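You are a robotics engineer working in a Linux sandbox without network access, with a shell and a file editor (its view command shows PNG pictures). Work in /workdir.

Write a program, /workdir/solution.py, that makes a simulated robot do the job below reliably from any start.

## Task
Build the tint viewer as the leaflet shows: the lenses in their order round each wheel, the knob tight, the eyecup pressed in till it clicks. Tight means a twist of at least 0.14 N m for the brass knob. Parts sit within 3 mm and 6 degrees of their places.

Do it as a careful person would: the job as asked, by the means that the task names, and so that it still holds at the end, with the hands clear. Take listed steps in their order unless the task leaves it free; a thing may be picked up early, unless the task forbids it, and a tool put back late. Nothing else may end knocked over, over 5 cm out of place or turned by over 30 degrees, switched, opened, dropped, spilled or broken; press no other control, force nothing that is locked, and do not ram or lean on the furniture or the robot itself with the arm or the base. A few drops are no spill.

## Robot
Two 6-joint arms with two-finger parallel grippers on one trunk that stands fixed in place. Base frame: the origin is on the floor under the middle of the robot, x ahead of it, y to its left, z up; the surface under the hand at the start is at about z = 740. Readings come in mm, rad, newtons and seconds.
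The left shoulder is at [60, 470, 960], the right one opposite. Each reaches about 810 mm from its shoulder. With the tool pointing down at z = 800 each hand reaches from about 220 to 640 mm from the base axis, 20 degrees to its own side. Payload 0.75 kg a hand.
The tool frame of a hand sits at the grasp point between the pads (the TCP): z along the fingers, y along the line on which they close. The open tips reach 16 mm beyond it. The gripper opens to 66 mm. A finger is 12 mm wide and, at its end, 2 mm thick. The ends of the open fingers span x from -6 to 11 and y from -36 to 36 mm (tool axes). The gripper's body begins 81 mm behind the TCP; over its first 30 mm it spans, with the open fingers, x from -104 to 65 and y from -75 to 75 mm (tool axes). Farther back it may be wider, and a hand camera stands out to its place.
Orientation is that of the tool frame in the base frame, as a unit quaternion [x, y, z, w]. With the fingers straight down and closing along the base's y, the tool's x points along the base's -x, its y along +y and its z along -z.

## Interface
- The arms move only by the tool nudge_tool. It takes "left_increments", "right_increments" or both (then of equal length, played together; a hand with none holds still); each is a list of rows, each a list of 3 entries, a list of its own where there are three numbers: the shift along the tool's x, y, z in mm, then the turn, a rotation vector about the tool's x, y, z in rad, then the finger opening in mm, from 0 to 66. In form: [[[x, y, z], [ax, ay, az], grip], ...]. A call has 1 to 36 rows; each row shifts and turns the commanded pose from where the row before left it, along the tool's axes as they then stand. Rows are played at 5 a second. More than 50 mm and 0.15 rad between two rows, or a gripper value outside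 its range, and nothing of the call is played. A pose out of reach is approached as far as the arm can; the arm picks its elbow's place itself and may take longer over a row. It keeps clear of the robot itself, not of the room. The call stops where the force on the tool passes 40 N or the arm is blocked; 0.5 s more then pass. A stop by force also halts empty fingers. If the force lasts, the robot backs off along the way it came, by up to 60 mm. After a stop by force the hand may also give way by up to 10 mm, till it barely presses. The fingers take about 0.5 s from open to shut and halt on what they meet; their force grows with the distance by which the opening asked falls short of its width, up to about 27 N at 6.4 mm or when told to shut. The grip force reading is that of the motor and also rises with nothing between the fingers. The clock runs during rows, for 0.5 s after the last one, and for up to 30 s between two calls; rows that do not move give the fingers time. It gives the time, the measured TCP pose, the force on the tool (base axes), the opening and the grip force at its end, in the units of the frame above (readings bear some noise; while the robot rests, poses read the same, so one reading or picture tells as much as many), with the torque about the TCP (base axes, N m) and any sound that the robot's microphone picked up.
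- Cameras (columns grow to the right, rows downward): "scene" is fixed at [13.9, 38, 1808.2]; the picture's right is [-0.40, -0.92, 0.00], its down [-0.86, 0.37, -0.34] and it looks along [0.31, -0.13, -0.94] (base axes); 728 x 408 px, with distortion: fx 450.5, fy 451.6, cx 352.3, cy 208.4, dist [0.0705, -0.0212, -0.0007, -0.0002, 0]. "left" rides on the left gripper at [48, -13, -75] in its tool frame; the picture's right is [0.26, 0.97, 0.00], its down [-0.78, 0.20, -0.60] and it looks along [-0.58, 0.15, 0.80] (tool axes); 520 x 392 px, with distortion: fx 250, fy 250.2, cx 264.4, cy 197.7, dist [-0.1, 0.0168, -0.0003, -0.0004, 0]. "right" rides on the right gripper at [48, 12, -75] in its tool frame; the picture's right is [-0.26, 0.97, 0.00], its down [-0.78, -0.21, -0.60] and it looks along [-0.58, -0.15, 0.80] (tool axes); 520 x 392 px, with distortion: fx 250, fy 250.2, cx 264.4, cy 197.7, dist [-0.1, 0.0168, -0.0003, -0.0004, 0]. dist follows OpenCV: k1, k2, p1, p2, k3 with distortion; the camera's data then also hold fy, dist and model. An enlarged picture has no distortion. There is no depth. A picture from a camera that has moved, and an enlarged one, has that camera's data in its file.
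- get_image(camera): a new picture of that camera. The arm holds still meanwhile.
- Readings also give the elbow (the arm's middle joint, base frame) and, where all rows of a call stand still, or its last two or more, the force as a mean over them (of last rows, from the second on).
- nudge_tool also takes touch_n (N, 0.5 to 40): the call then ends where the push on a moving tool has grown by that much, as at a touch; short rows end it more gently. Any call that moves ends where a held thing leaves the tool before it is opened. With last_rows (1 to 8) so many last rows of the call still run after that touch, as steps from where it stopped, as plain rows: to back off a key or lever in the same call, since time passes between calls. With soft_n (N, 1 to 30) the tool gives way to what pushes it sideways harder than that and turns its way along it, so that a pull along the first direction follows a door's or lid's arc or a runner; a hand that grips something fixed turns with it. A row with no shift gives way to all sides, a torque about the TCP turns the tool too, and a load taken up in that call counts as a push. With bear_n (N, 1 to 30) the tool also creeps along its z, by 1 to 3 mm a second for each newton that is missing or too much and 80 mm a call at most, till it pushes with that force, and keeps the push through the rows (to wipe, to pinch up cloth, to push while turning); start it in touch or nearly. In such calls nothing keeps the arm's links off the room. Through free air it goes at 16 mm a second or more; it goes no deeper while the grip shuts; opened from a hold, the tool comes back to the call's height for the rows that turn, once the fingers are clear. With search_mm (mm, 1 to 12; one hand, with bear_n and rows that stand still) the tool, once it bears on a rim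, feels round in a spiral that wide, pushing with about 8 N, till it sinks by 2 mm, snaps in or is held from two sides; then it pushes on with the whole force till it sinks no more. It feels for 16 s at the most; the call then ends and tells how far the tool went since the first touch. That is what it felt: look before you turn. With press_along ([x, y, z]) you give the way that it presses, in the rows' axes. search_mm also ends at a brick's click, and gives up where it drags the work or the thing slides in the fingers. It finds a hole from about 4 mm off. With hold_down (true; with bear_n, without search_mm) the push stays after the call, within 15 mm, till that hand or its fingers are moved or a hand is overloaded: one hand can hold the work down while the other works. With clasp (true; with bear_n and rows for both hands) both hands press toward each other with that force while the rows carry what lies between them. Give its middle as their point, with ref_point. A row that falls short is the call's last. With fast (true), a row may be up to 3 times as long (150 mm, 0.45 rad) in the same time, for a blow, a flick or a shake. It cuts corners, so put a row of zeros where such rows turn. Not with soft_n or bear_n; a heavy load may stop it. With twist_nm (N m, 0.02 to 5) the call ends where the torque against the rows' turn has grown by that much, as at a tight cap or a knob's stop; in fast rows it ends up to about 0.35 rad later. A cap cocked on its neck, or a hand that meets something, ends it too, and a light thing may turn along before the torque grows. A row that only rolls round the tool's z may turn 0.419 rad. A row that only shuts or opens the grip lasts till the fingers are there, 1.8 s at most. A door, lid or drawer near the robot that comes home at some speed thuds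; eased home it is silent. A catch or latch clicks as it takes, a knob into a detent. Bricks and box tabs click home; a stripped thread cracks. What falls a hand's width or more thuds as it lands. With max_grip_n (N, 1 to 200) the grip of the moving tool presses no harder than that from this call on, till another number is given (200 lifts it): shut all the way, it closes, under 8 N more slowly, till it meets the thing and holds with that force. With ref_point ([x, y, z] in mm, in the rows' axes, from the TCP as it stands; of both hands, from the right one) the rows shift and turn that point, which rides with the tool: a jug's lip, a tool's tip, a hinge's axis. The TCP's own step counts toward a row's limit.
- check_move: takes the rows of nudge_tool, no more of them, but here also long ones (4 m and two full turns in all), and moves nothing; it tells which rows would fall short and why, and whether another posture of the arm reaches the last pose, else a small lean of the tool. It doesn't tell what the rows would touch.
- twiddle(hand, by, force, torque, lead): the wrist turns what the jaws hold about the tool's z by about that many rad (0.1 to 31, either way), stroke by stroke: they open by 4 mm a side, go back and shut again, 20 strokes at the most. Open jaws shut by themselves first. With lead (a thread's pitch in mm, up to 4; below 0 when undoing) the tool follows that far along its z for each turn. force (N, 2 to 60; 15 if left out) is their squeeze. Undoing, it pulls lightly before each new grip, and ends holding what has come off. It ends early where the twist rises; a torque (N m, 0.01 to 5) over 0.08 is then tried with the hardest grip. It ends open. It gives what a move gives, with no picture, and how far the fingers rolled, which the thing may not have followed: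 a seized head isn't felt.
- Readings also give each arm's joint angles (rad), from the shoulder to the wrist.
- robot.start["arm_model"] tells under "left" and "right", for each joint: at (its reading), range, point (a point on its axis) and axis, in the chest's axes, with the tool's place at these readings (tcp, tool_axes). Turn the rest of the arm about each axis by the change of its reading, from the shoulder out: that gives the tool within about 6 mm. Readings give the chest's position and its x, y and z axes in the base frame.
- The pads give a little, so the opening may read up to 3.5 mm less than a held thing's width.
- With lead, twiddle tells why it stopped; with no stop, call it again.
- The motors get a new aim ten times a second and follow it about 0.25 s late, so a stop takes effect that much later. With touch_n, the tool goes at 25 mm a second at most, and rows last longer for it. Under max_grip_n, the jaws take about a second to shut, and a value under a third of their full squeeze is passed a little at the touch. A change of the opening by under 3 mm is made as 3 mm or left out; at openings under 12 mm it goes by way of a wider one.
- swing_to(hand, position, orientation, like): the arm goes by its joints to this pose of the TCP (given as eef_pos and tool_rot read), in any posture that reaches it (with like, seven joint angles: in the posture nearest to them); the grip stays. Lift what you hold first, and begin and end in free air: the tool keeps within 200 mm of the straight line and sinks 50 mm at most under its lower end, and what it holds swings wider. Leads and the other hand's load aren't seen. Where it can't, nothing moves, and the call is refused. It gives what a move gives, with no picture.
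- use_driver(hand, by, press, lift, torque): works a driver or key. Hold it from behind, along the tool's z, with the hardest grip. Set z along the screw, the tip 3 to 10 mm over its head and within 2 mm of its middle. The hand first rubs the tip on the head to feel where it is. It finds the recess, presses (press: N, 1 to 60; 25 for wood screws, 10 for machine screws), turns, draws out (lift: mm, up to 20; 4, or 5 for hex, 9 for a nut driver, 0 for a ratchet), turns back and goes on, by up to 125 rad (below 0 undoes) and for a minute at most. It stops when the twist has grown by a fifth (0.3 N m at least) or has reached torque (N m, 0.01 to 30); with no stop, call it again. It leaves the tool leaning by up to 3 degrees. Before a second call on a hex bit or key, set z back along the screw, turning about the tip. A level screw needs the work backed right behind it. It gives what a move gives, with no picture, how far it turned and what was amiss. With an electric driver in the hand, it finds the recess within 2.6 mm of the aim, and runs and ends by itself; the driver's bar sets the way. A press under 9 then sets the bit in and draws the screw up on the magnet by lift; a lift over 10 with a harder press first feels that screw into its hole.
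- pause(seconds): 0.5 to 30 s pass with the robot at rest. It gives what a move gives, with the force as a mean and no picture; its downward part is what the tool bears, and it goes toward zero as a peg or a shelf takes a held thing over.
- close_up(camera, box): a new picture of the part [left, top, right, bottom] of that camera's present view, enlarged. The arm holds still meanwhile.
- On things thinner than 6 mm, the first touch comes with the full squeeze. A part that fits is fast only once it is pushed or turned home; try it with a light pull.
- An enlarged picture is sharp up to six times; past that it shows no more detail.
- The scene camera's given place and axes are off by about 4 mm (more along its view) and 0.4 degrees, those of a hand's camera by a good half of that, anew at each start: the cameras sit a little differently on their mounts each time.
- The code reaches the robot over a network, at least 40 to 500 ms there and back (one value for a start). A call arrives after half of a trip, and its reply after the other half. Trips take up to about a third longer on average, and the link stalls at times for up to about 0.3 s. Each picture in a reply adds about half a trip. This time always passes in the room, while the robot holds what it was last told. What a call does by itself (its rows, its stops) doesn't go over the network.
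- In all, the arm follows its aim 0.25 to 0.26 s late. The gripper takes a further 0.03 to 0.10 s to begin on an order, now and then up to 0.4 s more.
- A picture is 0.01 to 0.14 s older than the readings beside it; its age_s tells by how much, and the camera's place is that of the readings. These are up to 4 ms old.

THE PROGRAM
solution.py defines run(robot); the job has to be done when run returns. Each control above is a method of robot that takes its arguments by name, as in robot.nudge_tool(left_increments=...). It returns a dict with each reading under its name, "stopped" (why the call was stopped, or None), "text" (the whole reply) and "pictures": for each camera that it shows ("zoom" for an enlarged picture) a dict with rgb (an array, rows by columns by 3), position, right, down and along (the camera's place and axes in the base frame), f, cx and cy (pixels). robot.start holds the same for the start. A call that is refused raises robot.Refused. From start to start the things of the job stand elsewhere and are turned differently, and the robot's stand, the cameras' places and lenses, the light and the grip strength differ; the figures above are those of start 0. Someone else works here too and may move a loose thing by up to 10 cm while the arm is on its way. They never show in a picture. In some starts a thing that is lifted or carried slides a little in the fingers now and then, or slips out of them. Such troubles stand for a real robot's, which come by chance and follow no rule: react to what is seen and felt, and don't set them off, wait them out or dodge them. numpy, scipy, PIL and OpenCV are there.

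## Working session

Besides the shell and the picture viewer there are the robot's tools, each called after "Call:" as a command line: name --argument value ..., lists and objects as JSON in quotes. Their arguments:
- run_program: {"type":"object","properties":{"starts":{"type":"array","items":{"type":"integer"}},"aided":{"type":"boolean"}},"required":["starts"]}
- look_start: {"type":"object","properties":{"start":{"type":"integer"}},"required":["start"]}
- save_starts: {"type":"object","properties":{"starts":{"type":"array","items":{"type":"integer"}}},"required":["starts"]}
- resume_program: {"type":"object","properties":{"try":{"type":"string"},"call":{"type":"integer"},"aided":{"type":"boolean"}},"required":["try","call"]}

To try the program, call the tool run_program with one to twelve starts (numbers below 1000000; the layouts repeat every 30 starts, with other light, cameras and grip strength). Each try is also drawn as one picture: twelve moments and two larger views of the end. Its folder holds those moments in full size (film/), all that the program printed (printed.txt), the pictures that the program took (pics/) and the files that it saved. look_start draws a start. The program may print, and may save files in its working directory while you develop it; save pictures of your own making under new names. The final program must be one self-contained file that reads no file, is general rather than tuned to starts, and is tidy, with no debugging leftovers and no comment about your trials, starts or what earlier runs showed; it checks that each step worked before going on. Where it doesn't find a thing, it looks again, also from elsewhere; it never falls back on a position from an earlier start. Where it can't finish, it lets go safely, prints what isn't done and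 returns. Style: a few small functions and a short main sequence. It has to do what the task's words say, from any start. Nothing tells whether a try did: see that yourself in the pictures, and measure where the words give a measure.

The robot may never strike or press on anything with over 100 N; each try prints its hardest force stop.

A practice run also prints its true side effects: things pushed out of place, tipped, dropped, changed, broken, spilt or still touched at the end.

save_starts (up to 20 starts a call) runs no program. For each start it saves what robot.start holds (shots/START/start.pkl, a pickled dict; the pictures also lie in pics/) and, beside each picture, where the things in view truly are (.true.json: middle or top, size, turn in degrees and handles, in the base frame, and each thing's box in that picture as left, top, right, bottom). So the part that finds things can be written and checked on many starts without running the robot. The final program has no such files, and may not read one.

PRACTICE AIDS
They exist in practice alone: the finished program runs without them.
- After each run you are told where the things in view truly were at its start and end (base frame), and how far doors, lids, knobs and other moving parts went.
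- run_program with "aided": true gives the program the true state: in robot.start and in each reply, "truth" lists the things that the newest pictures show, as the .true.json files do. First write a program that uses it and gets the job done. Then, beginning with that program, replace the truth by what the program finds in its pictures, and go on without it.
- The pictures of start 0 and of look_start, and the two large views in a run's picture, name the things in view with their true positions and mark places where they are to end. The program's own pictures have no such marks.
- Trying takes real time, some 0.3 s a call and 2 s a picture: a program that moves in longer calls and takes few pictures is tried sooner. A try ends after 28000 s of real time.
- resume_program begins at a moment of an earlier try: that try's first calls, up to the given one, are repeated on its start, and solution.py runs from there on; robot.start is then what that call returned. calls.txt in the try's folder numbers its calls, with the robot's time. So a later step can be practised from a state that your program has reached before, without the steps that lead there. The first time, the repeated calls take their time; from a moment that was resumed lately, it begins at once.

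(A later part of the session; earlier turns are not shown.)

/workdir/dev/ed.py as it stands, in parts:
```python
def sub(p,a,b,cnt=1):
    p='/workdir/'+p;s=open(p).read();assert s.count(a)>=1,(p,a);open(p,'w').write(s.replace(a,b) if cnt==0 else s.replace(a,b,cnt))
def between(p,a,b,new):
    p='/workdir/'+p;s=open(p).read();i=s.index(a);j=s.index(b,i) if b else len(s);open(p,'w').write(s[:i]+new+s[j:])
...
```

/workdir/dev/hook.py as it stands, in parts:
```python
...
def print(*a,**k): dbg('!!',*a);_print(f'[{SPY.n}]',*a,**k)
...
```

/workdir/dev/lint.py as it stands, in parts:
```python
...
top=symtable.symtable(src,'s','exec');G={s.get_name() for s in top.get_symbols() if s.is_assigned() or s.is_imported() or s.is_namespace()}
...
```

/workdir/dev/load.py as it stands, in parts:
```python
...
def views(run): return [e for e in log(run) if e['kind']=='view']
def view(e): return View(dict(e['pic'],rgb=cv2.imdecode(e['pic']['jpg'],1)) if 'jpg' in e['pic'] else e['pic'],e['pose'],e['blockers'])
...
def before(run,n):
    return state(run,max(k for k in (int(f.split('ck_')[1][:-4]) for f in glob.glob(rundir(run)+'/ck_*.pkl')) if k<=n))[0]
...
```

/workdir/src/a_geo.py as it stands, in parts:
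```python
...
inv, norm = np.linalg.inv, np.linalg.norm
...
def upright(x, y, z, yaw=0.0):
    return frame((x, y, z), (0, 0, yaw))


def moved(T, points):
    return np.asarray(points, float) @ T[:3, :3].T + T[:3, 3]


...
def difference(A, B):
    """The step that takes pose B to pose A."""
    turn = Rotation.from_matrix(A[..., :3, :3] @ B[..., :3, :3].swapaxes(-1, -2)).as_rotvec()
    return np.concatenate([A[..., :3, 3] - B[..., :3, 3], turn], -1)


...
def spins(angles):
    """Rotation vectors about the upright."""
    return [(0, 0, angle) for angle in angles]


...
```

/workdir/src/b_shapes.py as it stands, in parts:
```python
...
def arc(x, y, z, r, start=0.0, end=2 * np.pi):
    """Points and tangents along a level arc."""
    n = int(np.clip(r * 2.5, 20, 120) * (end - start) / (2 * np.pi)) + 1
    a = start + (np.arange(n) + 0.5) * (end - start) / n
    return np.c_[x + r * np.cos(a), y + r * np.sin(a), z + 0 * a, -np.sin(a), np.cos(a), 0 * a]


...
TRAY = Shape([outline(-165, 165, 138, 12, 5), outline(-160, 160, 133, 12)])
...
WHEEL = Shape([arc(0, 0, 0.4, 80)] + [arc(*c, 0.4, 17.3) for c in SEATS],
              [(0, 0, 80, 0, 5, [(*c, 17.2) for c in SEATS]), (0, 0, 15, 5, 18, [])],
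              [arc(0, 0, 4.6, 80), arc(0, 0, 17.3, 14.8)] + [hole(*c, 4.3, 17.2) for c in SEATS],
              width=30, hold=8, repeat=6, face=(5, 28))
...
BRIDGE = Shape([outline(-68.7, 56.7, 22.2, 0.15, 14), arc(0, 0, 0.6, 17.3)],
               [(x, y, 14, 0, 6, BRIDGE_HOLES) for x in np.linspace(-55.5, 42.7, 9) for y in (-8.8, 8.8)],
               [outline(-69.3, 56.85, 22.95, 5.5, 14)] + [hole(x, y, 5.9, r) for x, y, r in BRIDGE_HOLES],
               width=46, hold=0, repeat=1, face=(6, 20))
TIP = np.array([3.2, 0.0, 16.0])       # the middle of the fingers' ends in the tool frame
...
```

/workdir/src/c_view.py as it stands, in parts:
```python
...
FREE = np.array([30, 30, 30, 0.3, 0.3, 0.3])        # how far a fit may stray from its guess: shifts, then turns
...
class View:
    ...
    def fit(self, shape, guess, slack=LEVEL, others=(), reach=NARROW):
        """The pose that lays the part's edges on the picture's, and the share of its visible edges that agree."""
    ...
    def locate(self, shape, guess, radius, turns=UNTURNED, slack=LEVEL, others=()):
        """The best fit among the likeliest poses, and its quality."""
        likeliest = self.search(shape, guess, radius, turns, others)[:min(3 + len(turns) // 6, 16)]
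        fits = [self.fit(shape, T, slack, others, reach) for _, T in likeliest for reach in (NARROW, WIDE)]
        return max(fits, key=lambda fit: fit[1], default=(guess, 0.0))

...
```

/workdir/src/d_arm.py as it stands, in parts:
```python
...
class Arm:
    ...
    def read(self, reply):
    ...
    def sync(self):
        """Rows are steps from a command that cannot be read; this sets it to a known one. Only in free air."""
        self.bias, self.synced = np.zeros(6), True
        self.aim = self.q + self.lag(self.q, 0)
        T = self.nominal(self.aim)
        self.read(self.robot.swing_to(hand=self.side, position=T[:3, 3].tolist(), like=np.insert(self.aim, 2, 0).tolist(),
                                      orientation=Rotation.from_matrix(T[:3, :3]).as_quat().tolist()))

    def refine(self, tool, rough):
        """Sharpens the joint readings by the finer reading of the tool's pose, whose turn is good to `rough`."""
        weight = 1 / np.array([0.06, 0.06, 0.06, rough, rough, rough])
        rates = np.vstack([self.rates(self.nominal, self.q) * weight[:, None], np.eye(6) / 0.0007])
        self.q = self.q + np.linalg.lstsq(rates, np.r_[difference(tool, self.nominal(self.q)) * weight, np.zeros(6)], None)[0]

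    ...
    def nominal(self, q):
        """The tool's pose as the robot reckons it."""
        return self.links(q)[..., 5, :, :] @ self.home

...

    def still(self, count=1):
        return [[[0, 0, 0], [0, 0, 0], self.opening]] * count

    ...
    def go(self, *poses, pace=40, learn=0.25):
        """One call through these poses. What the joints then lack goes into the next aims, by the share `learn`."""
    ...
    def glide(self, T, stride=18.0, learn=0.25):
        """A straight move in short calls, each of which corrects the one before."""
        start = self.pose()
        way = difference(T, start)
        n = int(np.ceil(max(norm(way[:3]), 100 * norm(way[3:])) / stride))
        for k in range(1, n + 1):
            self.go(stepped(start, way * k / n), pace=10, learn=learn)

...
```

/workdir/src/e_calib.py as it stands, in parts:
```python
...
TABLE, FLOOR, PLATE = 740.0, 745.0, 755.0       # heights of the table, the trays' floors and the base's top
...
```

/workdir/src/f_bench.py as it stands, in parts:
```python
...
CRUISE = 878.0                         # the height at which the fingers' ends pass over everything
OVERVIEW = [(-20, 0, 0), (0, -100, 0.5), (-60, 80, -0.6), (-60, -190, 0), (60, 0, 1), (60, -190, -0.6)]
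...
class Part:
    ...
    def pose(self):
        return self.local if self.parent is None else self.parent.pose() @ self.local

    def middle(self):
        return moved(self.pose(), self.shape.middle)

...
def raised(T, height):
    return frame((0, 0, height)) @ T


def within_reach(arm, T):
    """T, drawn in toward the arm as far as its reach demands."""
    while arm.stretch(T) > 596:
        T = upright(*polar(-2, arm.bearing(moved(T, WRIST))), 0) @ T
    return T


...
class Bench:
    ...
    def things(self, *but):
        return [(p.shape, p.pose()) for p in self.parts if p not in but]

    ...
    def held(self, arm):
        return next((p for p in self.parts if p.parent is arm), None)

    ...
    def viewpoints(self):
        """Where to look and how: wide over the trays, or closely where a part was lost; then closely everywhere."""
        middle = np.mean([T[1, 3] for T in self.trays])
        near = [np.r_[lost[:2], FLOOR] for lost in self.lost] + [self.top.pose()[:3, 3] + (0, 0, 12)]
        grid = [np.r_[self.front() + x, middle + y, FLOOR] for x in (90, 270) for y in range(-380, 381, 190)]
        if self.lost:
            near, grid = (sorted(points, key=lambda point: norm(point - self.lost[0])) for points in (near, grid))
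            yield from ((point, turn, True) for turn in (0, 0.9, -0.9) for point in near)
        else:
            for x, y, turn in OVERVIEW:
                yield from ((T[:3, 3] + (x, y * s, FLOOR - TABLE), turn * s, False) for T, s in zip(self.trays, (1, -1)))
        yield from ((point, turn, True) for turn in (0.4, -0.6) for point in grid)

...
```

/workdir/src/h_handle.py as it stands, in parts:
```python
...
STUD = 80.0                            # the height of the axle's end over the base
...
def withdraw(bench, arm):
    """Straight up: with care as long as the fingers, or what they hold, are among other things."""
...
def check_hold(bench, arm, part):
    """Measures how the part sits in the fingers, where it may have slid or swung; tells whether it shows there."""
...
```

```bash
cd /workdir; for f in dev/build.py dev/ed.py dev/hook.py dev/faults.py dev/stats.py dev/load.py dev/lint.py; do echo "=== $f"; cat $f; done; ls runs | tail -30; df -h /workdir /tmp
```

```text
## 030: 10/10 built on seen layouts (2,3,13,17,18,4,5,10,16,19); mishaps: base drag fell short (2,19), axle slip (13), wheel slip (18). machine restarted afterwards
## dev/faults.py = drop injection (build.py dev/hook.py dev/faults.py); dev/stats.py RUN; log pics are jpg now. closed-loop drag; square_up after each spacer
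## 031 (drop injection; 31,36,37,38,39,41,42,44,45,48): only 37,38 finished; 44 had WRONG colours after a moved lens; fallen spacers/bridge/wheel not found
=== dev/build.py
import sys,glob
src=''.join(open(f).read() for f in sorted(glob.glob('/workdir/src/*.py')))
extra=''.join('\n\n'+open(f).read() for f in sys.argv[1:])
compile(src+extra,'solution.py','exec')
open('/workdir/solution.py','w').write(src+extra)
print(len(src.splitlines()),'lines')
=== dev/ed.py
def sub(p,a,b,cnt=1):
    p='/workdir/'+p;s=open(p).read();assert s.count(a)>=1,(p,a);open(p,'w').write(s.replace(a,b) if cnt==0 else s.replace(a,b,cnt))
def between(p,a,b,new):
    p='/workdir/'+p;s=open(p).read();i=s.index(a);j=s.index(b,i) if b else len(s);open(p,'w').write(s[:i]+new+s[j:])
A,B,C,D,E,F,G,H,I='src/a_geo.py src/b_shapes.py src/c_view.py src/d_arm.py src/e_calib.py src/f_bench.py src/g_plan.py src/h_handle.py src/i_main.py'.split();HOOK='dev/hook.py'
=== dev/hook.py
# ---- development logging
import pickle, time, traceback, sys
np.set_printoptions(suppress=True, precision=2, linewidth=200)
LOG=[]
class Spy:
    def __init__(s,r): s.r=r; s.start=r.start; s.Refused=r.Refused; s.n=0; s.t=0; s.last=r.start
    def __getattr__(s,k):
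        f=getattr(s.r,k)
        def g(**a):
            r=f(**a); s.n+=1; s.t=r.get('t',s.t)
            if 't' in r: s.last=r
            if r.get('truth'): s.truth=r['truth']
            if r.get('stopped'): dbg('  STOP',k,r['stopped'])
            if k!='close_up':
                for l in r.get('text','').splitlines():
                    if l.strip() and not l.startswith(('t:','left','right','chest')): dbg('  TEXT',l[:300],[x for x in r if not x.startswith(('left','right','chest')) and x not in('t','text','stopped','pictures')])
            LOG.append(dict(kind='call',n=s.n,name=k,args={x:(len(y) if 'incre' in x else y) for x,y in a.items()},r={x:y for x,y in r.items() if x!='pictures'}))
            return r
        return g
def packed(p): return dict(p,rgb=None,jpg=cv2.imencode('.jpg',p['rgb'],[cv2.IMWRITE_JPEG_QUALITY,93,cv2.IMWRITE_JPEG_SAMPLING_FACTOR,cv2.IMWRITE_JPEG_SAMPLING_FACTOR_444])[1])
_vi=View.__init__
def _vinit(s,picture,pose,blockers=()):
    _vi(s,picture,pose,blockers); s.rec=dict(kind='view',n=SPY.n,pic=packed(picture),pose=pose,blockers=blockers,fits=[],tag=''); LOG.append(s.rec)
View.__init__=_vinit
_vf=View.fit
def _vfit(s,shape,guess,*a,**k):
    T,q=_vf(s,shape,guess,*a,**k); name=[n for n,v in globals().items() if v is shape]
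    others=k.get('others',a[1] if len(a)>1 else ())
    P,_=s.edges(shape,T,others); P=P[s.shows(P)] if len(P) else P
    s.rec['fits'].append(dict(id=len(shape.fixed),name=name[0] if name else '?',guess=guess,T=T,q=q,px=s.pixels(P).astype(np.float32))); return T,q
View.fit=_vfit
_print=print
DBG=open('dbg.txt','w')
def dbg(*a): _print(f'[{SPY.n} {SPY.t:.0f}s]',*a,file=DBG,flush=True)
def print(*a,**k): dbg('!!',*a);_print(f'[{SPY.n}]',*a,**k)
def nm(sh): return [n for n,v in globals().items() if v is sh][0]
def deg(a): return round(float(np.degrees(a)),1)
def wrap(name,after=None,before=None,owner=None):
    f=getattr(owner,name) if owner else globals().get(name)
    if f is None: return
    def g(*a,**k):
        c=before(*a,**k) if before else None
        r=f(*a,**k)
        if after: after(r,c,*a,**k)
        return r
    setattr(owner,name,g) if owner else globals().__setitem__(name,g)
def facing(T): return round(deg(np.arctan2(-T[0,1],T[1,1])))
def d6(A,B):
    d=difference(A,B);return f'{d[:3].round(1)} {np.degrees(d[3:]).round(1)}'
def lastq(): return round(float(max([f['q'] for f in [e for e in LOG if e['kind']=='view'][-1]['fits']]+[0])),2)
wrap('route',lambda r,c,b,p,s:dbg('route NONE',p.pose()[:3,2:].T) if r is None else dbg('route',r[0].side,'lean',round(float(np.arccos(-r[1][2,2].clip(-1,1))),2),'facing',facing(p.pose()@r[1]),facing(r[2].pose()@r[1]),'from',p.pose()[:3,3].round(),'to',r[2].pose()[:3,3].round(),'' if r[2].parent else 'STOPOVER'))
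wrap('sight_work',lambda r,c,b,a:dbg('  work','NONE' if not r else d6(b.top.pose(),c[0]),'post',deg(heading(b.base.pose())-c[1]),'wheel',deg(heading(b.top.local)),[round(float(max(f['q'] for f in g)),2) for _,g in itertools.groupby([e for e in LOG if e['kind']=='view'][-1]['fits'],lambda f:f['id'])]),lambda b,a:(b.top.pose(),heading(b.base.pose())),owner=Bench)
wrap('sight',lambda r,c,b,a,p,*k:None if p is b.top else dbg('  sight',nm(p.shape),'NONE' if not r else d6(p.pose(),c),lastq()),lambda b,a,p:p.pose(),owner=Bench)
0 and wrap('find_post',lambda r,c,b,a:dbg('  post',d6(b.base.pose(),c),lastq()),lambda b,a:b.base.pose(),owner=Bench)
def _pl(r,c,a,*k,**kw): LOG.append(dict(kind='play',n=SPY.n,side=a.side,aim=a.aim.copy(),q=a.q.copy(),pose=a.pose(),force=a.force,torque=np.array(r[a.side+'_torque']),J=a.rates(a.nominal,a.q)))
wrap('play',_pl,owner=Arm)
wrap('push',lambda r,c,a,q,f:dbg('  push',f,d6(a.pose(),a.pose(q)),a.force,((a.aim-a.q)*1000).round(),'gap',a.gap),owner=Arm)
wrap('roll',lambda r,c,a,g,*k,**kw:dbg('  roll %.2f'%a.rolled(),'twist',a.twist,'lag %.3f'%(a.aim-a.q)[5],difference(a.pose(),c)[:3],a.force,r or '') if g>c0[0] else None,lambda a,*k,**kw:(c0.__setitem__(0,a.rolled()),a.pose())[1],owner=Arm)
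c0=[0]
wrap('check_hold',lambda r,c,b,a,p,*k:dbg('  hold',r,d6(p.pose(),c),lastq(),'gap',a.gap),lambda b,a,p,*k:p.pose())
wrap('settle',lambda r,c,a,T,*k,**kw:dbg('  settle',SPY.n-c,d6(a.pose(),T)),lambda *a,**k:SPY.n,owner=Arm)
wrap('grip',lambda r,c,a,o,*k:dbg('  grip',o,'gap',a.gap,d6(a.pose(),c)),lambda a,o,*k:a.pose(),owner=Arm)
LOW=[None]
def _lb(a,T,*k): LOW[0]=(T,[])
def _la(r,c,a,T,*k): dbg('  lower',' '.join(LOW[0][1]),'|',d6(a.pose(),T));LOW[0]=None
wrap('lower',_la,_lb)
def _ga(r,c,a,*P,**k):
    if LOW[0]: d=difference(a.pose(),LOW[0][0]);LOW[0][1].append(('W' if len(P)>3 else '')+f'{P[-1][2,3]-LOW[0][0][2,3]:.0f}>{d[2]:.1f}({norm(d[:2]):.1f})')
wrap('go',_ga,owner=Arm)
def _rb(b):
    if LOW[0]: dbg('  lower failed',' '.join(LOW[0][1]));LOW[0]=None
wrap('recover',None,_rb)
wrap('inspect',lambda r,c,b,a,sh,g,*k,**kw:dbg('inspect',nm(sh),g[:3,3].round(),lastq(),f'+ {b.parts[-1].middle().round()} tilt {deg(tilt(b.parts[-1].pose()))}' if r else ''),None,owner=Bench)
wrap('confirm',lambda r,c,b,a,sh,T:dbg('  confirm',r,lastq()),owner=Bench)
wrap('work_place',lambda r,c,b:norm(r)>20 and dbg('work_place',r,b.base.pose()[:3,3],deg(heading(b.base.pose()))))
wrap('name_lenses',lambda r,c,b:c and dbg('names',' '.join(f'{p.name}:{p.viewer.side[0]}:{p.middle()[0]:.0f},{p.middle()[1]:.0f}:'+','.join(f'{v:.0f}' for v in np.exp(p.colour)-8) for p in c)),lambda b:[p for p in b.parts if p.shape is LENS and p.name is None],owner=Bench)
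wrap('adjust',lambda r,c,cal:dbg('adjust',r[-1].round(1),'max',r.max().round(1)),owner=Calibration)
STEP=[0];SKIP=[0];RESULTS=[]
_persist=globals().get('persist')
def persist(bench,what,*a):
    STEP[0]+=1
    if STEP[0]<=SKIP[0]: return RESULTS[STEP[0]-1]
    checkpoint(f'step {STEP[0]} {what}',(bench,RESULTS));RESULTS.append(_persist(bench,what,*a));return RESULTS[-1]
def resume(robot):
    bench,res=STATE();res=[None]*globals().get("PAD",0)+res;RESULTS[:]=res;SKIP[0]=len(res)
    for a in bench.arms:a.clicked=getattr(a,'clicked',False)
    build(bench);clear_hands(bench)
_run=globals().get('run')
def run(robot):
    global SPY
    SPY=Spy(robot); SPY.truth=robot.start.get('truth'); LOG.append(dict(kind='start',start=dict(robot.start))); t0=time.time()
    try: (globals().get('test') or (resume if 'STATE' in globals() else _run))(SPY)
    except Exception: print(traceback.format_exc()[-900:])
    finally:
        pickle.dump(LOG,open('log.pkl','wb')); print('real %.0f s, cpu %.0f s'%(time.time()-t0,time.process_time()))
def checkpoint(tag,state):
    import copy
    class P(pickle.Pickler):
        def persistent_id(s,o):
            if o is SPY: return 'SPY'
            if isinstance(o,Shape):
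                for n,v in globals().items():
                    if v is o: return 'G'+n
            if isinstance(o,type) and globals().get(o.__name__) is o and o.__module__==Arm.__module__: return 'G'+o.__name__
    with open(f'ck_{SPY.n}.pkl','wb') as f: P(f).dump(state)
    dbg('== checkpoint',tag)
def restore(b64,n):
    import base64,io,zlib
    class U(pickle.Unpickler):
        def persistent_load(s,i): return SPY if i=='SPY' else globals()[i[1:]]
    SPY.n=n
    st=U(io.BytesIO(zlib.decompress(base64.b64decode(b64)))).load()
    for p in st[0].parts: p.fallen=getattr(p,'fallen',False)
    if not hasattr(st[0],'blocked'): st[0].blocked=[];st[0].lost=[]
    return st
=== dev/faults.py
# ---- practice only: lets go of a carried part now and then, to exercise the recovery
RNG=np.random.default_rng();FAULT=dict(bench=None,count=None,done=0);RATE=globals().get('RATE',0.2);MOST=globals().get('MOST',6)
def _cl(r,c,b,a,p,*k):
    FAULT['bench']=b;FAULT['count']=None
    if p is not b.top and FAULT['done']<MOST and RNG.random()<RATE*(1 if p.shape is LENS else 1.6): FAULT['count']=1
wrap('close_on',_cl)
_play=Arm.play
def _fplay(s,rows,**o):
    b=FAULT['bench']
    if FAULT['count'] and b.held(s) and len(rows)>11 and s.opening==0:
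        FAULT['count']=None;FAULT['done']+=1
        k=int(RNG.integers(2,len(rows)+1));part=b.held(s)
        rows=rows[:k]+[[r[0],r[1],min(s.gap+6,66.)] for r in (rows[k:]+s.still(2))[:2]]
        rows+=[[[0,0,0],[0,0,0],rows[-1][2]]]*2
        _play(s,rows,**o);dbg('FAULT',nm(part.shape),part.name,part.middle().round(),'base',b.base.pose()[:2,3].round());_play(s,s.still(4))
        s.lose_track();raise Mishap('(let go on purpose)')
    return _play(s,rows,**o)
Arm.play=_fplay
=== dev/stats.py
import sys,re,glob,collections,numpy as np
np.set_printoptions(suppress=True,precision=2,linewidth=200)
D=collections.defaultdict(list)
for f in sorted(glob.glob(f'/workdir/runs/{sys.argv[1]}_start*/dbg.txt')):
    s=re.search(r'start(\d+)',f)[1];step=''
    for l in open(f):
        m=re.match(r'\[(\d+) ',l)
        if not m: continue
        tag=f'{s}/{m[1]}'
        if 'checkpoint' in l: step=l.split()[-1]
        if m:=re.search(r'  sight (\w+) .* ([\d.]+)$',l): D['sight '+m[1]].append((float(m[2]),tag))
        if m:=re.search(r'  hold \w+ .*\] ([\d.]+) gap',l): D['hold '+step].append((float(m[1]),tag))
        if m:=re.search(r'  work .*\[([\d.]+)(?:, ([\d.]+))?\]$',l):
            D['work'].append((float(m[1]),tag))
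            if m[2]: D['under'].append((float(m[2]),tag))
        if m:=re.search(r'  lower (.*) \| \[(.*?)\]',l):
            D['-wriggles '+step].append((-m[1].count('W'),tag)); D['-left '+step].append((-float(m[2].split()[2]),tag))
        if m:=re.search(r'route \w+ lean ([\d.]+)',l): D['-lean '+step].append((-float(m[1]),tag))
        if m:=re.search(r'  hold True \[(.*?)\] \[(.*?)\]',l): D['-slid'].append((-round(float(np.linalg.norm(np.array(m[1].split(),float))),1),tag))
        if m:=re.search(r'  settle \d \[(.*?)\]',l): D['-settle'].append((-round(float(np.linalg.norm(np.array(m[1].split(),float)[:2])),1),tag))
for k,v in sorted(D.items()):
    v.sort();print(k,len(v),'med',abs(v[len(v)//2][0]),' '.join(f'{abs(a)}@{t}' for a,t in v[:int(sys.argv[2]) if len(sys.argv)>2 else 6]))
=== dev/load.py
import pickle,numpy as np,sys,cv2,glob
sys.path.insert(0,'/workdir/dev')
exec(''.join(open(f).read() for f in sorted(glob.glob('/workdir/src/*.py'))))
np.set_printoptions(suppress=True,precision=2,linewidth=200)
def rundir(run): return sorted(glob.glob(f'/workdir/runs/*{run}') or glob.glob(f'/workdir/runs/*{run}*'))[-1]
def log(run): return pickle.load(open(rundir(run)+'/log.pkl','rb'))
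def views(run): return [e for e in log(run) if e['kind']=='view']
def view(e): return View(dict(e['pic'],rgb=cv2.imdecode(e['pic']['jpg'],1)) if 'jpg' in e['pic'] else e['pic'],e['pose'],e['blockers'])
class Fake:
    def __init__(s,start): s.start=start
def state(run,n=None):
    d=rundir(run);f=sorted(glob.glob(d+'/ck_*.pkl'),key=lambda f:int(f.split('ck_')[1][:-4]))[0] if n is None else f'{d}/ck_{n}.pkl'
    class U(pickle.Unpickler):
        def persistent_load(s,i): return None if i=='SPY' else globals()[i[1:]]
    st=U(open(f,'rb')).load()
    for p in st[0].parts: p.fallen=getattr(p,'fallen',False)
    if not hasattr(st[0],'blocked'): st[0].blocked=[];st[0].lost=[]
    return st
def before(run,n):
    return state(run,max(k for k in (int(f.split('ck_')[1][:-4]) for f in glob.glob(rundir(run)+'/ck_*.pkl')) if k<=n))[0]
def aimed(v,b,z):
    a=min(b.arms,key=lambda a:norm(a.shoulder-v.eye));d=v.pose[:3,:3]@moved(inv(a.camera),TIP);return v.eye+d*(z-v.eye[2])/d[2]
=== dev/lint.py
import ast,sys,builtins,glob,symtable,re
src=''.join(open(f).read() for f in sorted(glob.glob('/workdir/src/*.py')))
top=symtable.symtable(src,'s','exec');G={s.get_name() for s in top.get_symbols() if s.is_assigned() or s.is_imported() or s.is_namespace()}
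used=set()
def walk(t):
    for s in t.get_symbols():
        if s.is_global() and s.is_referenced():
            used.add(s.get_name())
            if s.get_name() not in G and not hasattr(builtins,s.get_name()): print('undefined',s.get_name(),'in',t.get_name())
        if t.get_type()=='function' and s.is_local() and not s.is_referenced() and s.get_name() not in('_','.0','self') and not any(s.get_name() in [x.get_name() for x in c.get_symbols()] for c in t.get_children()): print('unused local',s.get_name(),'in',t.get_name())
    for c in t.get_children(): walk(c)
walk(top)
print('unused globals',G-used-{'run'})
tree=ast.parse(src)
meth={f.name for c in ast.walk(tree) if isinstance(c,ast.ClassDef) for f in c.body if isinstance(f,ast.FunctionDef)}
attrs={n.attr for n in ast.walk(tree) if isinstance(n,ast.Attribute) and isinstance(n.ctx,ast.Load)}
stored={n.attr for n in ast.walk(tree) if isinstance(n,ast.Attribute) and isinstance(n.ctx,ast.Store)}
print('unused methods',meth-attrs-{'__init__'});print('stored, never read',stored-attrs)
own={n.attr for n in ast.walk(tree) if isinstance(n,ast.Attribute) and isinstance(n.value,ast.Name) and n.value.id in('self','arm','bench','part','view','seat','shape','calibration','stop','giver','taker','free','p')}
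print('unknown attrs',own-meth-stored)
print('long lines',[(i+1,len(l)) for i,l in enumerate(src.splitlines()) if len(l)>120])
027_start1
027_start13
027_start18
028_start0
028_start13
028_start17
028_start18
028_start2
028_start3
029_start3
030_start10
030_start13
030_start16
030_start17
030_start18
030_start19
030_start2
030_start3
030_start4
030_start5
031_start31
031_start36
031_start37
031_start38
031_start39
031_start41
031_start42
031_start44
031_start45
031_start48
Filesystem      Size  Used Avail Use% Mounted on
/dev/vda        252G  2.9G   79G   4% /
/dev/vda        252G  2.9G   79G   4% /
```

```bash
cd /workdir && cat > /tmp/e.py <<'EOF'
exec(open('/workdir/dev/ed.py').read())
between(H,'def withdraw(','def check_hold(','''def withdraw(bench, arm):
    """Up and away: with care as long as the fingers, or what they hold, are among other things."""
    start, part, rise = arm.pose(), bench.held(arm), 16
    if part:
        away, room = difference(part.pose(), bench.base.pose())[:2], WHEEL.radius + part.shape.radius + 4
        if norm(away) < (70 if part.shape is BRIDGE else 14):
            rise = max(PLATE + STUD + 6 - part.pose()[2, 3], rise)
        elif part.fallen and norm(away) < room and part.middle()[2] < bench.top.pose()[2, 3]:
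            start = upright(*away * min(room - norm(away), 12) / norm(away), 1) @ start      # from under the wheels
            arm.glide(start)
    if moved(start, TIP)[2] < CRUISE - 15:
        arm.glide(within_reach(arm, raised(start, rise)))
        if not part:
            arm.go(within_reach(arm, raised(start, 50)))
    if not arm.synced:
        arm.sync()


''')
EOF
python3 /tmp/e.py; python3 dev/lint.py | grep -v "unused local"; cat src/*.py | awk 'length>120 {print NR": "$0}'
```

```text
unused globals {'hole'}
unused methods set()
stored, never read set()
unknown attrs set()
long lines [(116, 124), (469, 122), (476, 126), (530, 125), (543, 123), (546, 121), (617, 123), (869, 130), (1028, 121), (1090, 121), (1115, 124)]
116:         mantles = [arc(x, y, z, r)[::2] for x, y, r, z0, z1, _ in drums for z in np.linspace(z0, z1, 2 + int(z1 - z0) // 8)]
469:         self.read(self.robot.swing_to(hand=self.side, position=T[:3, 3].tolist(), like=np.insert(self.aim, 2, 0).tolist(),
476:         self.q = self.q + np.linalg.lstsq(rates, np.r_[difference(tool, self.nominal(self.q)) * weight, np.zeros(6)], None)[0]
530:                 return q if q[4] > 0.15 and np.all((q > self.limits[:, 0] + 0.04) & (q < self.limits[:, 1] - 0.04)) else None
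543:         n = max(2, int(np.ceil(8 * np.maximum(norm(steps[:, :3], axis=1), 300 * norm(steps[:, 3:], axis=1)).max() / pace)))
546:         return [[s[:3].tolist(), s[3:].tolist(), self.opening] for s in difference(inv(path[:-1]) @ path[1:], np.eye(4))]
617:             middle = flat * f * (1 + self.optics["dist"][0] * min(flat @ flat, 1)) + (self.optics["cx"], self.optics["cy"])
869:         return points[(norm(points[:, :2] - T[:2, 3], axis=1) < 220) & (points[:, 2] > moved(T, part.shape.skin)[:, 2].min() - 6)]
1028:                 yield from ((T[:3, 3] + (x, y * s, FLOOR - TABLE), turn * s, False) for T, s in zip(self.trays, (1, -1)))
1090:     return np.array([upright(0, 0, 0, yaw) for yaw in np.arange(0, 2 * np.pi, np.pi if shape is BRIDGE else np.pi / 12)])
1115:     cost = np.where(lowest > moved(T, part.shape.skin)[:, 2].min() - 3, 3 * lean + 10 * lean ** 2 + off_middle / 30, np.inf)
```

```bash
cd /workdir && cat > /tmp/e.py <<'EOF'
exec(open('/workdir/dev/ed.py').read())
sub(B,'''        mantles = [arc(x, y, z, r)[::2] for x, y, r, z0, z1, _ in drums for z in np.linspace(z0, z1, 2 + int(z1 - z0) // 8)]
''','''        mantles = [arc(x, y, z, r)[::2] for x, y, r, z0, z1, _ in drums
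                   for z in np.linspace(z0, z1, 2 + int(z1 - z0) // 8)]
''')
between(D,'        T = self.nominal(self.aim)\n','    def refine(','''        T, like = self.nominal(self.aim), np.insert(self.aim, 2, 0).tolist()
        orientation = Rotation.from_matrix(T[:3, :3]).as_quat().tolist()
        self.read(self.robot.swing_to(hand=self.side, position=T[:3, 3].tolist(), orientation=orientation, like=like))

''')
sub(D,'''        self.q = self.q + np.linalg.lstsq(rates, np.r_[difference(tool, self.nominal(self.q)) * weight, np.zeros(6)], None)[0]
''','''        miss = np.r_[difference(tool, self.nominal(self.q)) * weight, np.zeros(6)]
        self.q = self.q + np.linalg.lstsq(rates, miss, None)[0]
''')
sub(D,'''                return q if q[4] > 0.15 and np.all((q > self.limits[:, 0] + 0.04) & (q < self.limits[:, 1] - 0.04)) else None
''','''                inside = np.all((q > self.limits[:, 0] + 0.04) & (q < self.limits[:, 1] - 0.04))
                return q if inside and q[4] > 0.15 else None
''')
between(D,'        n = max(2, int(np.ceil(8 *','    def still(','''        length = 8 * np.maximum(norm(steps[:, :3], axis=1), 300 * norm(steps[:, 3:], axis=1)).max()
        n = max(2, int(np.ceil(length / pace)))
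        path = self.nominal(self.aim + np.r_[np.arange(n), n - 0.3, n][:, None] / n * (aim - self.aim))
        self.aim, steps = aim, difference(inv(path[:-1]) @ path[1:], np.eye(4))
        return [[step[:3].tolist(), step[3:].tolist(), self.opening] for step in steps]

''')
sub(D,'''            middle = flat * f * (1 + self.optics["dist"][0] * min(flat @ flat, 1)) + (self.optics["cx"], self.optics["cy"])
''','''            bent = flat * (1 + self.optics["dist"][0] * min(flat @ flat, 1))
            middle = bent * f + (self.optics["cx"], self.optics["cy"])
''')
sub(F,'''        return points[(norm(points[:, :2] - T[:2, 3], axis=1) < 220) & (points[:, 2] > moved(T, part.shape.skin)[:, 2].min() - 6)]
''','''        high = points[:, 2] > moved(T, part.shape.skin)[:, 2].min() - 6
        return points[high & (norm(points[:, :2] - T[:2, 3], axis=1) < 220)]
''')
sub(F,'''            for x, y, turn in OVERVIEW:
                yield from ((T[:3, 3] + (x, y * s, FLOOR - TABLE), turn * s, False) for T, s in zip(self.trays, (1, -1)))
''','''            for (x, y, turn), (T, side) in itertools.product(OVERVIEW, zip(self.trays, (1, -1))):
                yield T[:3, 3] + (x, y * side, FLOOR - TABLE), turn * side, False
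''')
sub(G,'''    return np.array([upright(0, 0, 0, yaw) for yaw in np.arange(0, 2 * np.pi, np.pi if shape is BRIDGE else np.pi / 12)])
''','''    step = np.pi if shape is BRIDGE else np.pi / 12
    return np.array([upright(0, 0, 0, yaw) for yaw in np.arange(0, 2 * np.pi, step)])
''')
sub(G,'''    cost = np.where(lowest > moved(T, part.shape.skin)[:, 2].min() - 3, 3 * lean + 10 * lean ** 2 + off_middle / 30, np.inf)
''','''    ground = moved(T, part.shape.skin)[:, 2].min()
    cost = np.where(lowest > ground - 3, 3 * lean + 10 * lean ** 2 + off_middle / 30, np.inf)
''')
EOF
python3 /tmp/e.py; python3 dev/lint.py | grep -v "unused local"; python3 dev/build.py dev/hook.py; rm -rf /tmp/src_032; cp -r src /tmp/src_032
cat > /tmp/t.py <<'EOF'
import sys;sys.path.insert(0,'/workdir/dev')
from load import *
import collections
# re-fit the best logged fit of each view with the present code and compare qualities
for run in sys.argv[1:]:
    D=collections.defaultdict(list)
    for e in views(run)[:40]:
        if not e['fits']: continue
        f=max(e['fits'],key=lambda f:f['q'])
        if f['name'] in('TRAY','BASE','BRIDGE','WHEEL') and f['q']>0.4:
            v=view(e);T,q=v.fit(globals()[f['name']],f['T'],FREE,(),(2,2))
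            D[f['name']].append((round(f['q'],2),round(q,2)))
    print(run,{k:sorted((float(a),float(b)) for a,b in v)[:3] for k,v in D.items()})
EOF
python3 /tmp/t.py 031_start44 031_start31 031_start36 031_start48
```

```text
unused globals {'hole'}
unused methods set()
stored, never read set()
unknown attrs set()
long lines []
1653 lines
031_start44 {'WHEEL': [(0.92, 0.92), (0.95, 0.95), (0.96, 0.94)], 'BASE': [(0.65, 0.66), (0.71, 0.7), (0.71, 0.71)], 'TRAY': [(0.5, 0.52), (0.68, 0.7)]}
031_start31 {'WHEEL': [(0.94, 0.94), (0.95, 0.94), (0.95, 0.95)], 'BASE': [(0.71, 0.7), (0.75, 0.75), (0.79, 0.8)], 'TRAY': [(0.75, 0.47), (0.81, 0.34)], 'BRIDGE': [(0.88, 0.87)]}
031_start36 {'WHEEL': [(0.92, 0.92), (0.94, 0.94), (0.94, 0.95)], 'BASE': [(0.75, 0.74), (0.77, 0.75), (0.83, 0.83)], 'TRAY': [(0.73, 0.35), (0.78, 0.41)]}
031_start48 {'WHEEL': [(0.96, 0.96), (0.96, 0.96), (0.96, 0.96)], 'BASE': [(0.72, 0.73), (0.73, 0.73), (0.73, 0.73)], 'TRAY': [(0.67, 0.35), (0.73, 0.74)], 'BRIDGE': [(0.83, 0.77)]}
```

```bash
cd /workdir && cat > /tmp/t.py <<'EOF'
import sys;sys.path.insert(0,'/workdir/dev')
from load import *
import load
for run in sys.argv[1:]:
    b=before(run,60)
    for e in views(run)[:40]:
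        if not e['fits']: continue
        f=max(e['fits'],key=lambda f:f['q'])
        if f['name']=='TRAY':
            v=view(e)
            T,q=v.locate(TRAY,upright(*f['T'][:2,3]+(20,10),TABLE),110,spins(np.arange(-0.2, 0.21, 0.04)),others=b.things())
            bal=load.balance;load.balance=lambda n:np.ones(len(n))
            T2,q2=v.locate(TRAY,upright(*f['T'][:2,3]+(20,10),TABLE),110,spins(np.arange(-0.2, 0.21, 0.04)),others=b.things())
            load.balance=bal
            print(run,e['n'],round(f['q'],2),'new',round(q,2),difference(T,f['T'])[:3],'unbalanced',round(q2,2),[round(float(x['q']),2) for x in e['fits']])
EOF
python3 /tmp/t.py 031_start44 031_start31 031_start36 031_start48 031_start37 031_start38 031_start39 031_start41 031_start42 031_start45
```

```text
031_start44 38 0.5 new 0.5 [ 0.28 -0.06  0.55] unbalanced 0.49 [0.41, 0.29, 0.5, 0.28, 0.41, 0.28, 0.38, 0.28]
031_start44 41 0.68 new 0.71 [5.02 0.08 0.1 ] unbalanced 0.71 [0.68, 0.68, 0.62, 0.67, 0.67, 0.68, 0.47, 0.67]
031_start31 38 0.81 new 0.83 [-0.01 -0.01  0.01] unbalanced 0.83 [0.81, 0.81, 0.76, 0.81, 0.81, 0.81, 0.61, 0.81]
031_start31 41 0.75 new 0.75 [ 0.04  0.01 -0.01] unbalanced 0.75 [0.72, 0.72, 0.75, 0.71, 0.73, 0.73, 0.72, 0.73]
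031_start36 38 0.78 new 0.8 [-2.54 -0.25  1.24] unbalanced 0.8 [0.76, 0.77, 0.75, 0.77, 0.78, 0.77, 0.74, 0.77]
031_start36 41 0.73 new 0.74 [-0.03  0.01 -0.01] unbalanced 0.74 [0.55, 0.55, 0.73, 0.54, 0.63, 0.52, 0.56, 0.66]
031_start48 36 0.73 new 0.71 [ 0.01  0.01 -0.06] unbalanced 0.73 [0.73, 0.52, 0.54, 0.52, 0.53, 0.52, 0.63, 0.7]
031_start48 39 0.67 new 0.71 [4.91 0.16 0.21] unbalanced 0.69 [0.67, 0.67, 0.61, 0.67, 0.43, 0.66, 0.47, 0.67]
031_start37 38 0.71 new 0.73 [ 0.03 -3.47 -0.96] unbalanced 0.73 [0.71, 0.71, 0.56, 0.7, 0.43, 0.48, 0.35, 0.68]
031_start37 41 0.68 new 0.7 [-0.03 -0.04  0.04] unbalanced 0.7 [0.68, 0.68, 0.67, 0.68, 0.62, 0.68, 0.51, 0.68]
031_start38 38 0.77 new 0.78 [-0.02  0.05 -0.04] unbalanced 0.78 [0.73, 0.76, 0.74, 0.76, 0.64, 0.77, 0.66, 0.74]
031_start38 41 0.68 new 0.73 [5.01 0.17 0.16] unbalanced 0.73 [0.68, 0.62, 0.62, 0.62, 0.62, 0.62, 0.43, 0.62]
031_start39 38 0.69 new 0.74 [5.39 0.05 0.03] unbalanced 0.74 [0.69, 0.68, 0.45, 0.64, 0.51, 0.64, 0.49, 0.67]
031_start39 41 0.7 new 0.69 [ 0.   -0.06  0.09] unbalanced 0.7 [0.69, 0.69, 0.7, 0.69, 0.59, 0.7, 0.68, 0.69]
031_start41 38 0.79 new 0.79 [ 2.28  0.01 -1.16] unbalanced 0.79 [0.74, 0.78, 0.74, 0.78, 0.77, 0.79, 0.78, 0.78]
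031_start41 41 0.64 new 0.67 [ 4.95 -0.13  0.66] unbalanced 0.67 [0.63, 0.64, 0.64, 0.64, 0.39, 0.64, 0.36, 0.63]
031_start42 38 0.78 new 0.78 [-0.05  0.01  0.01] unbalanced 0.78 [0.78, 0.62, 0.75, 0.6, 0.76, 0.65, 0.58, 0.56]
031_start42 41 0.62 new 0.67 [-2.77 -0.24  1.64] unbalanced 0.67 [0.62, 0.61, 0.58, 0.62, 0.46, 0.62, 0.6, 0.62]
031_start45 38 0.75 new 0.77 [ 0.01  0.   -0.01] unbalanced 0.77 [0.71, 0.75, 0.54, 0.71, 0.71, 0.75, 0.51, 0.75]
031_start45 41 0.75 new 0.75 [-0.01 -0.01 -0.01] unbalanced 0.75 [0.73, 0.52, 0.75, 0.69, 0.74, 0.69, 0.43, 0.66]
```

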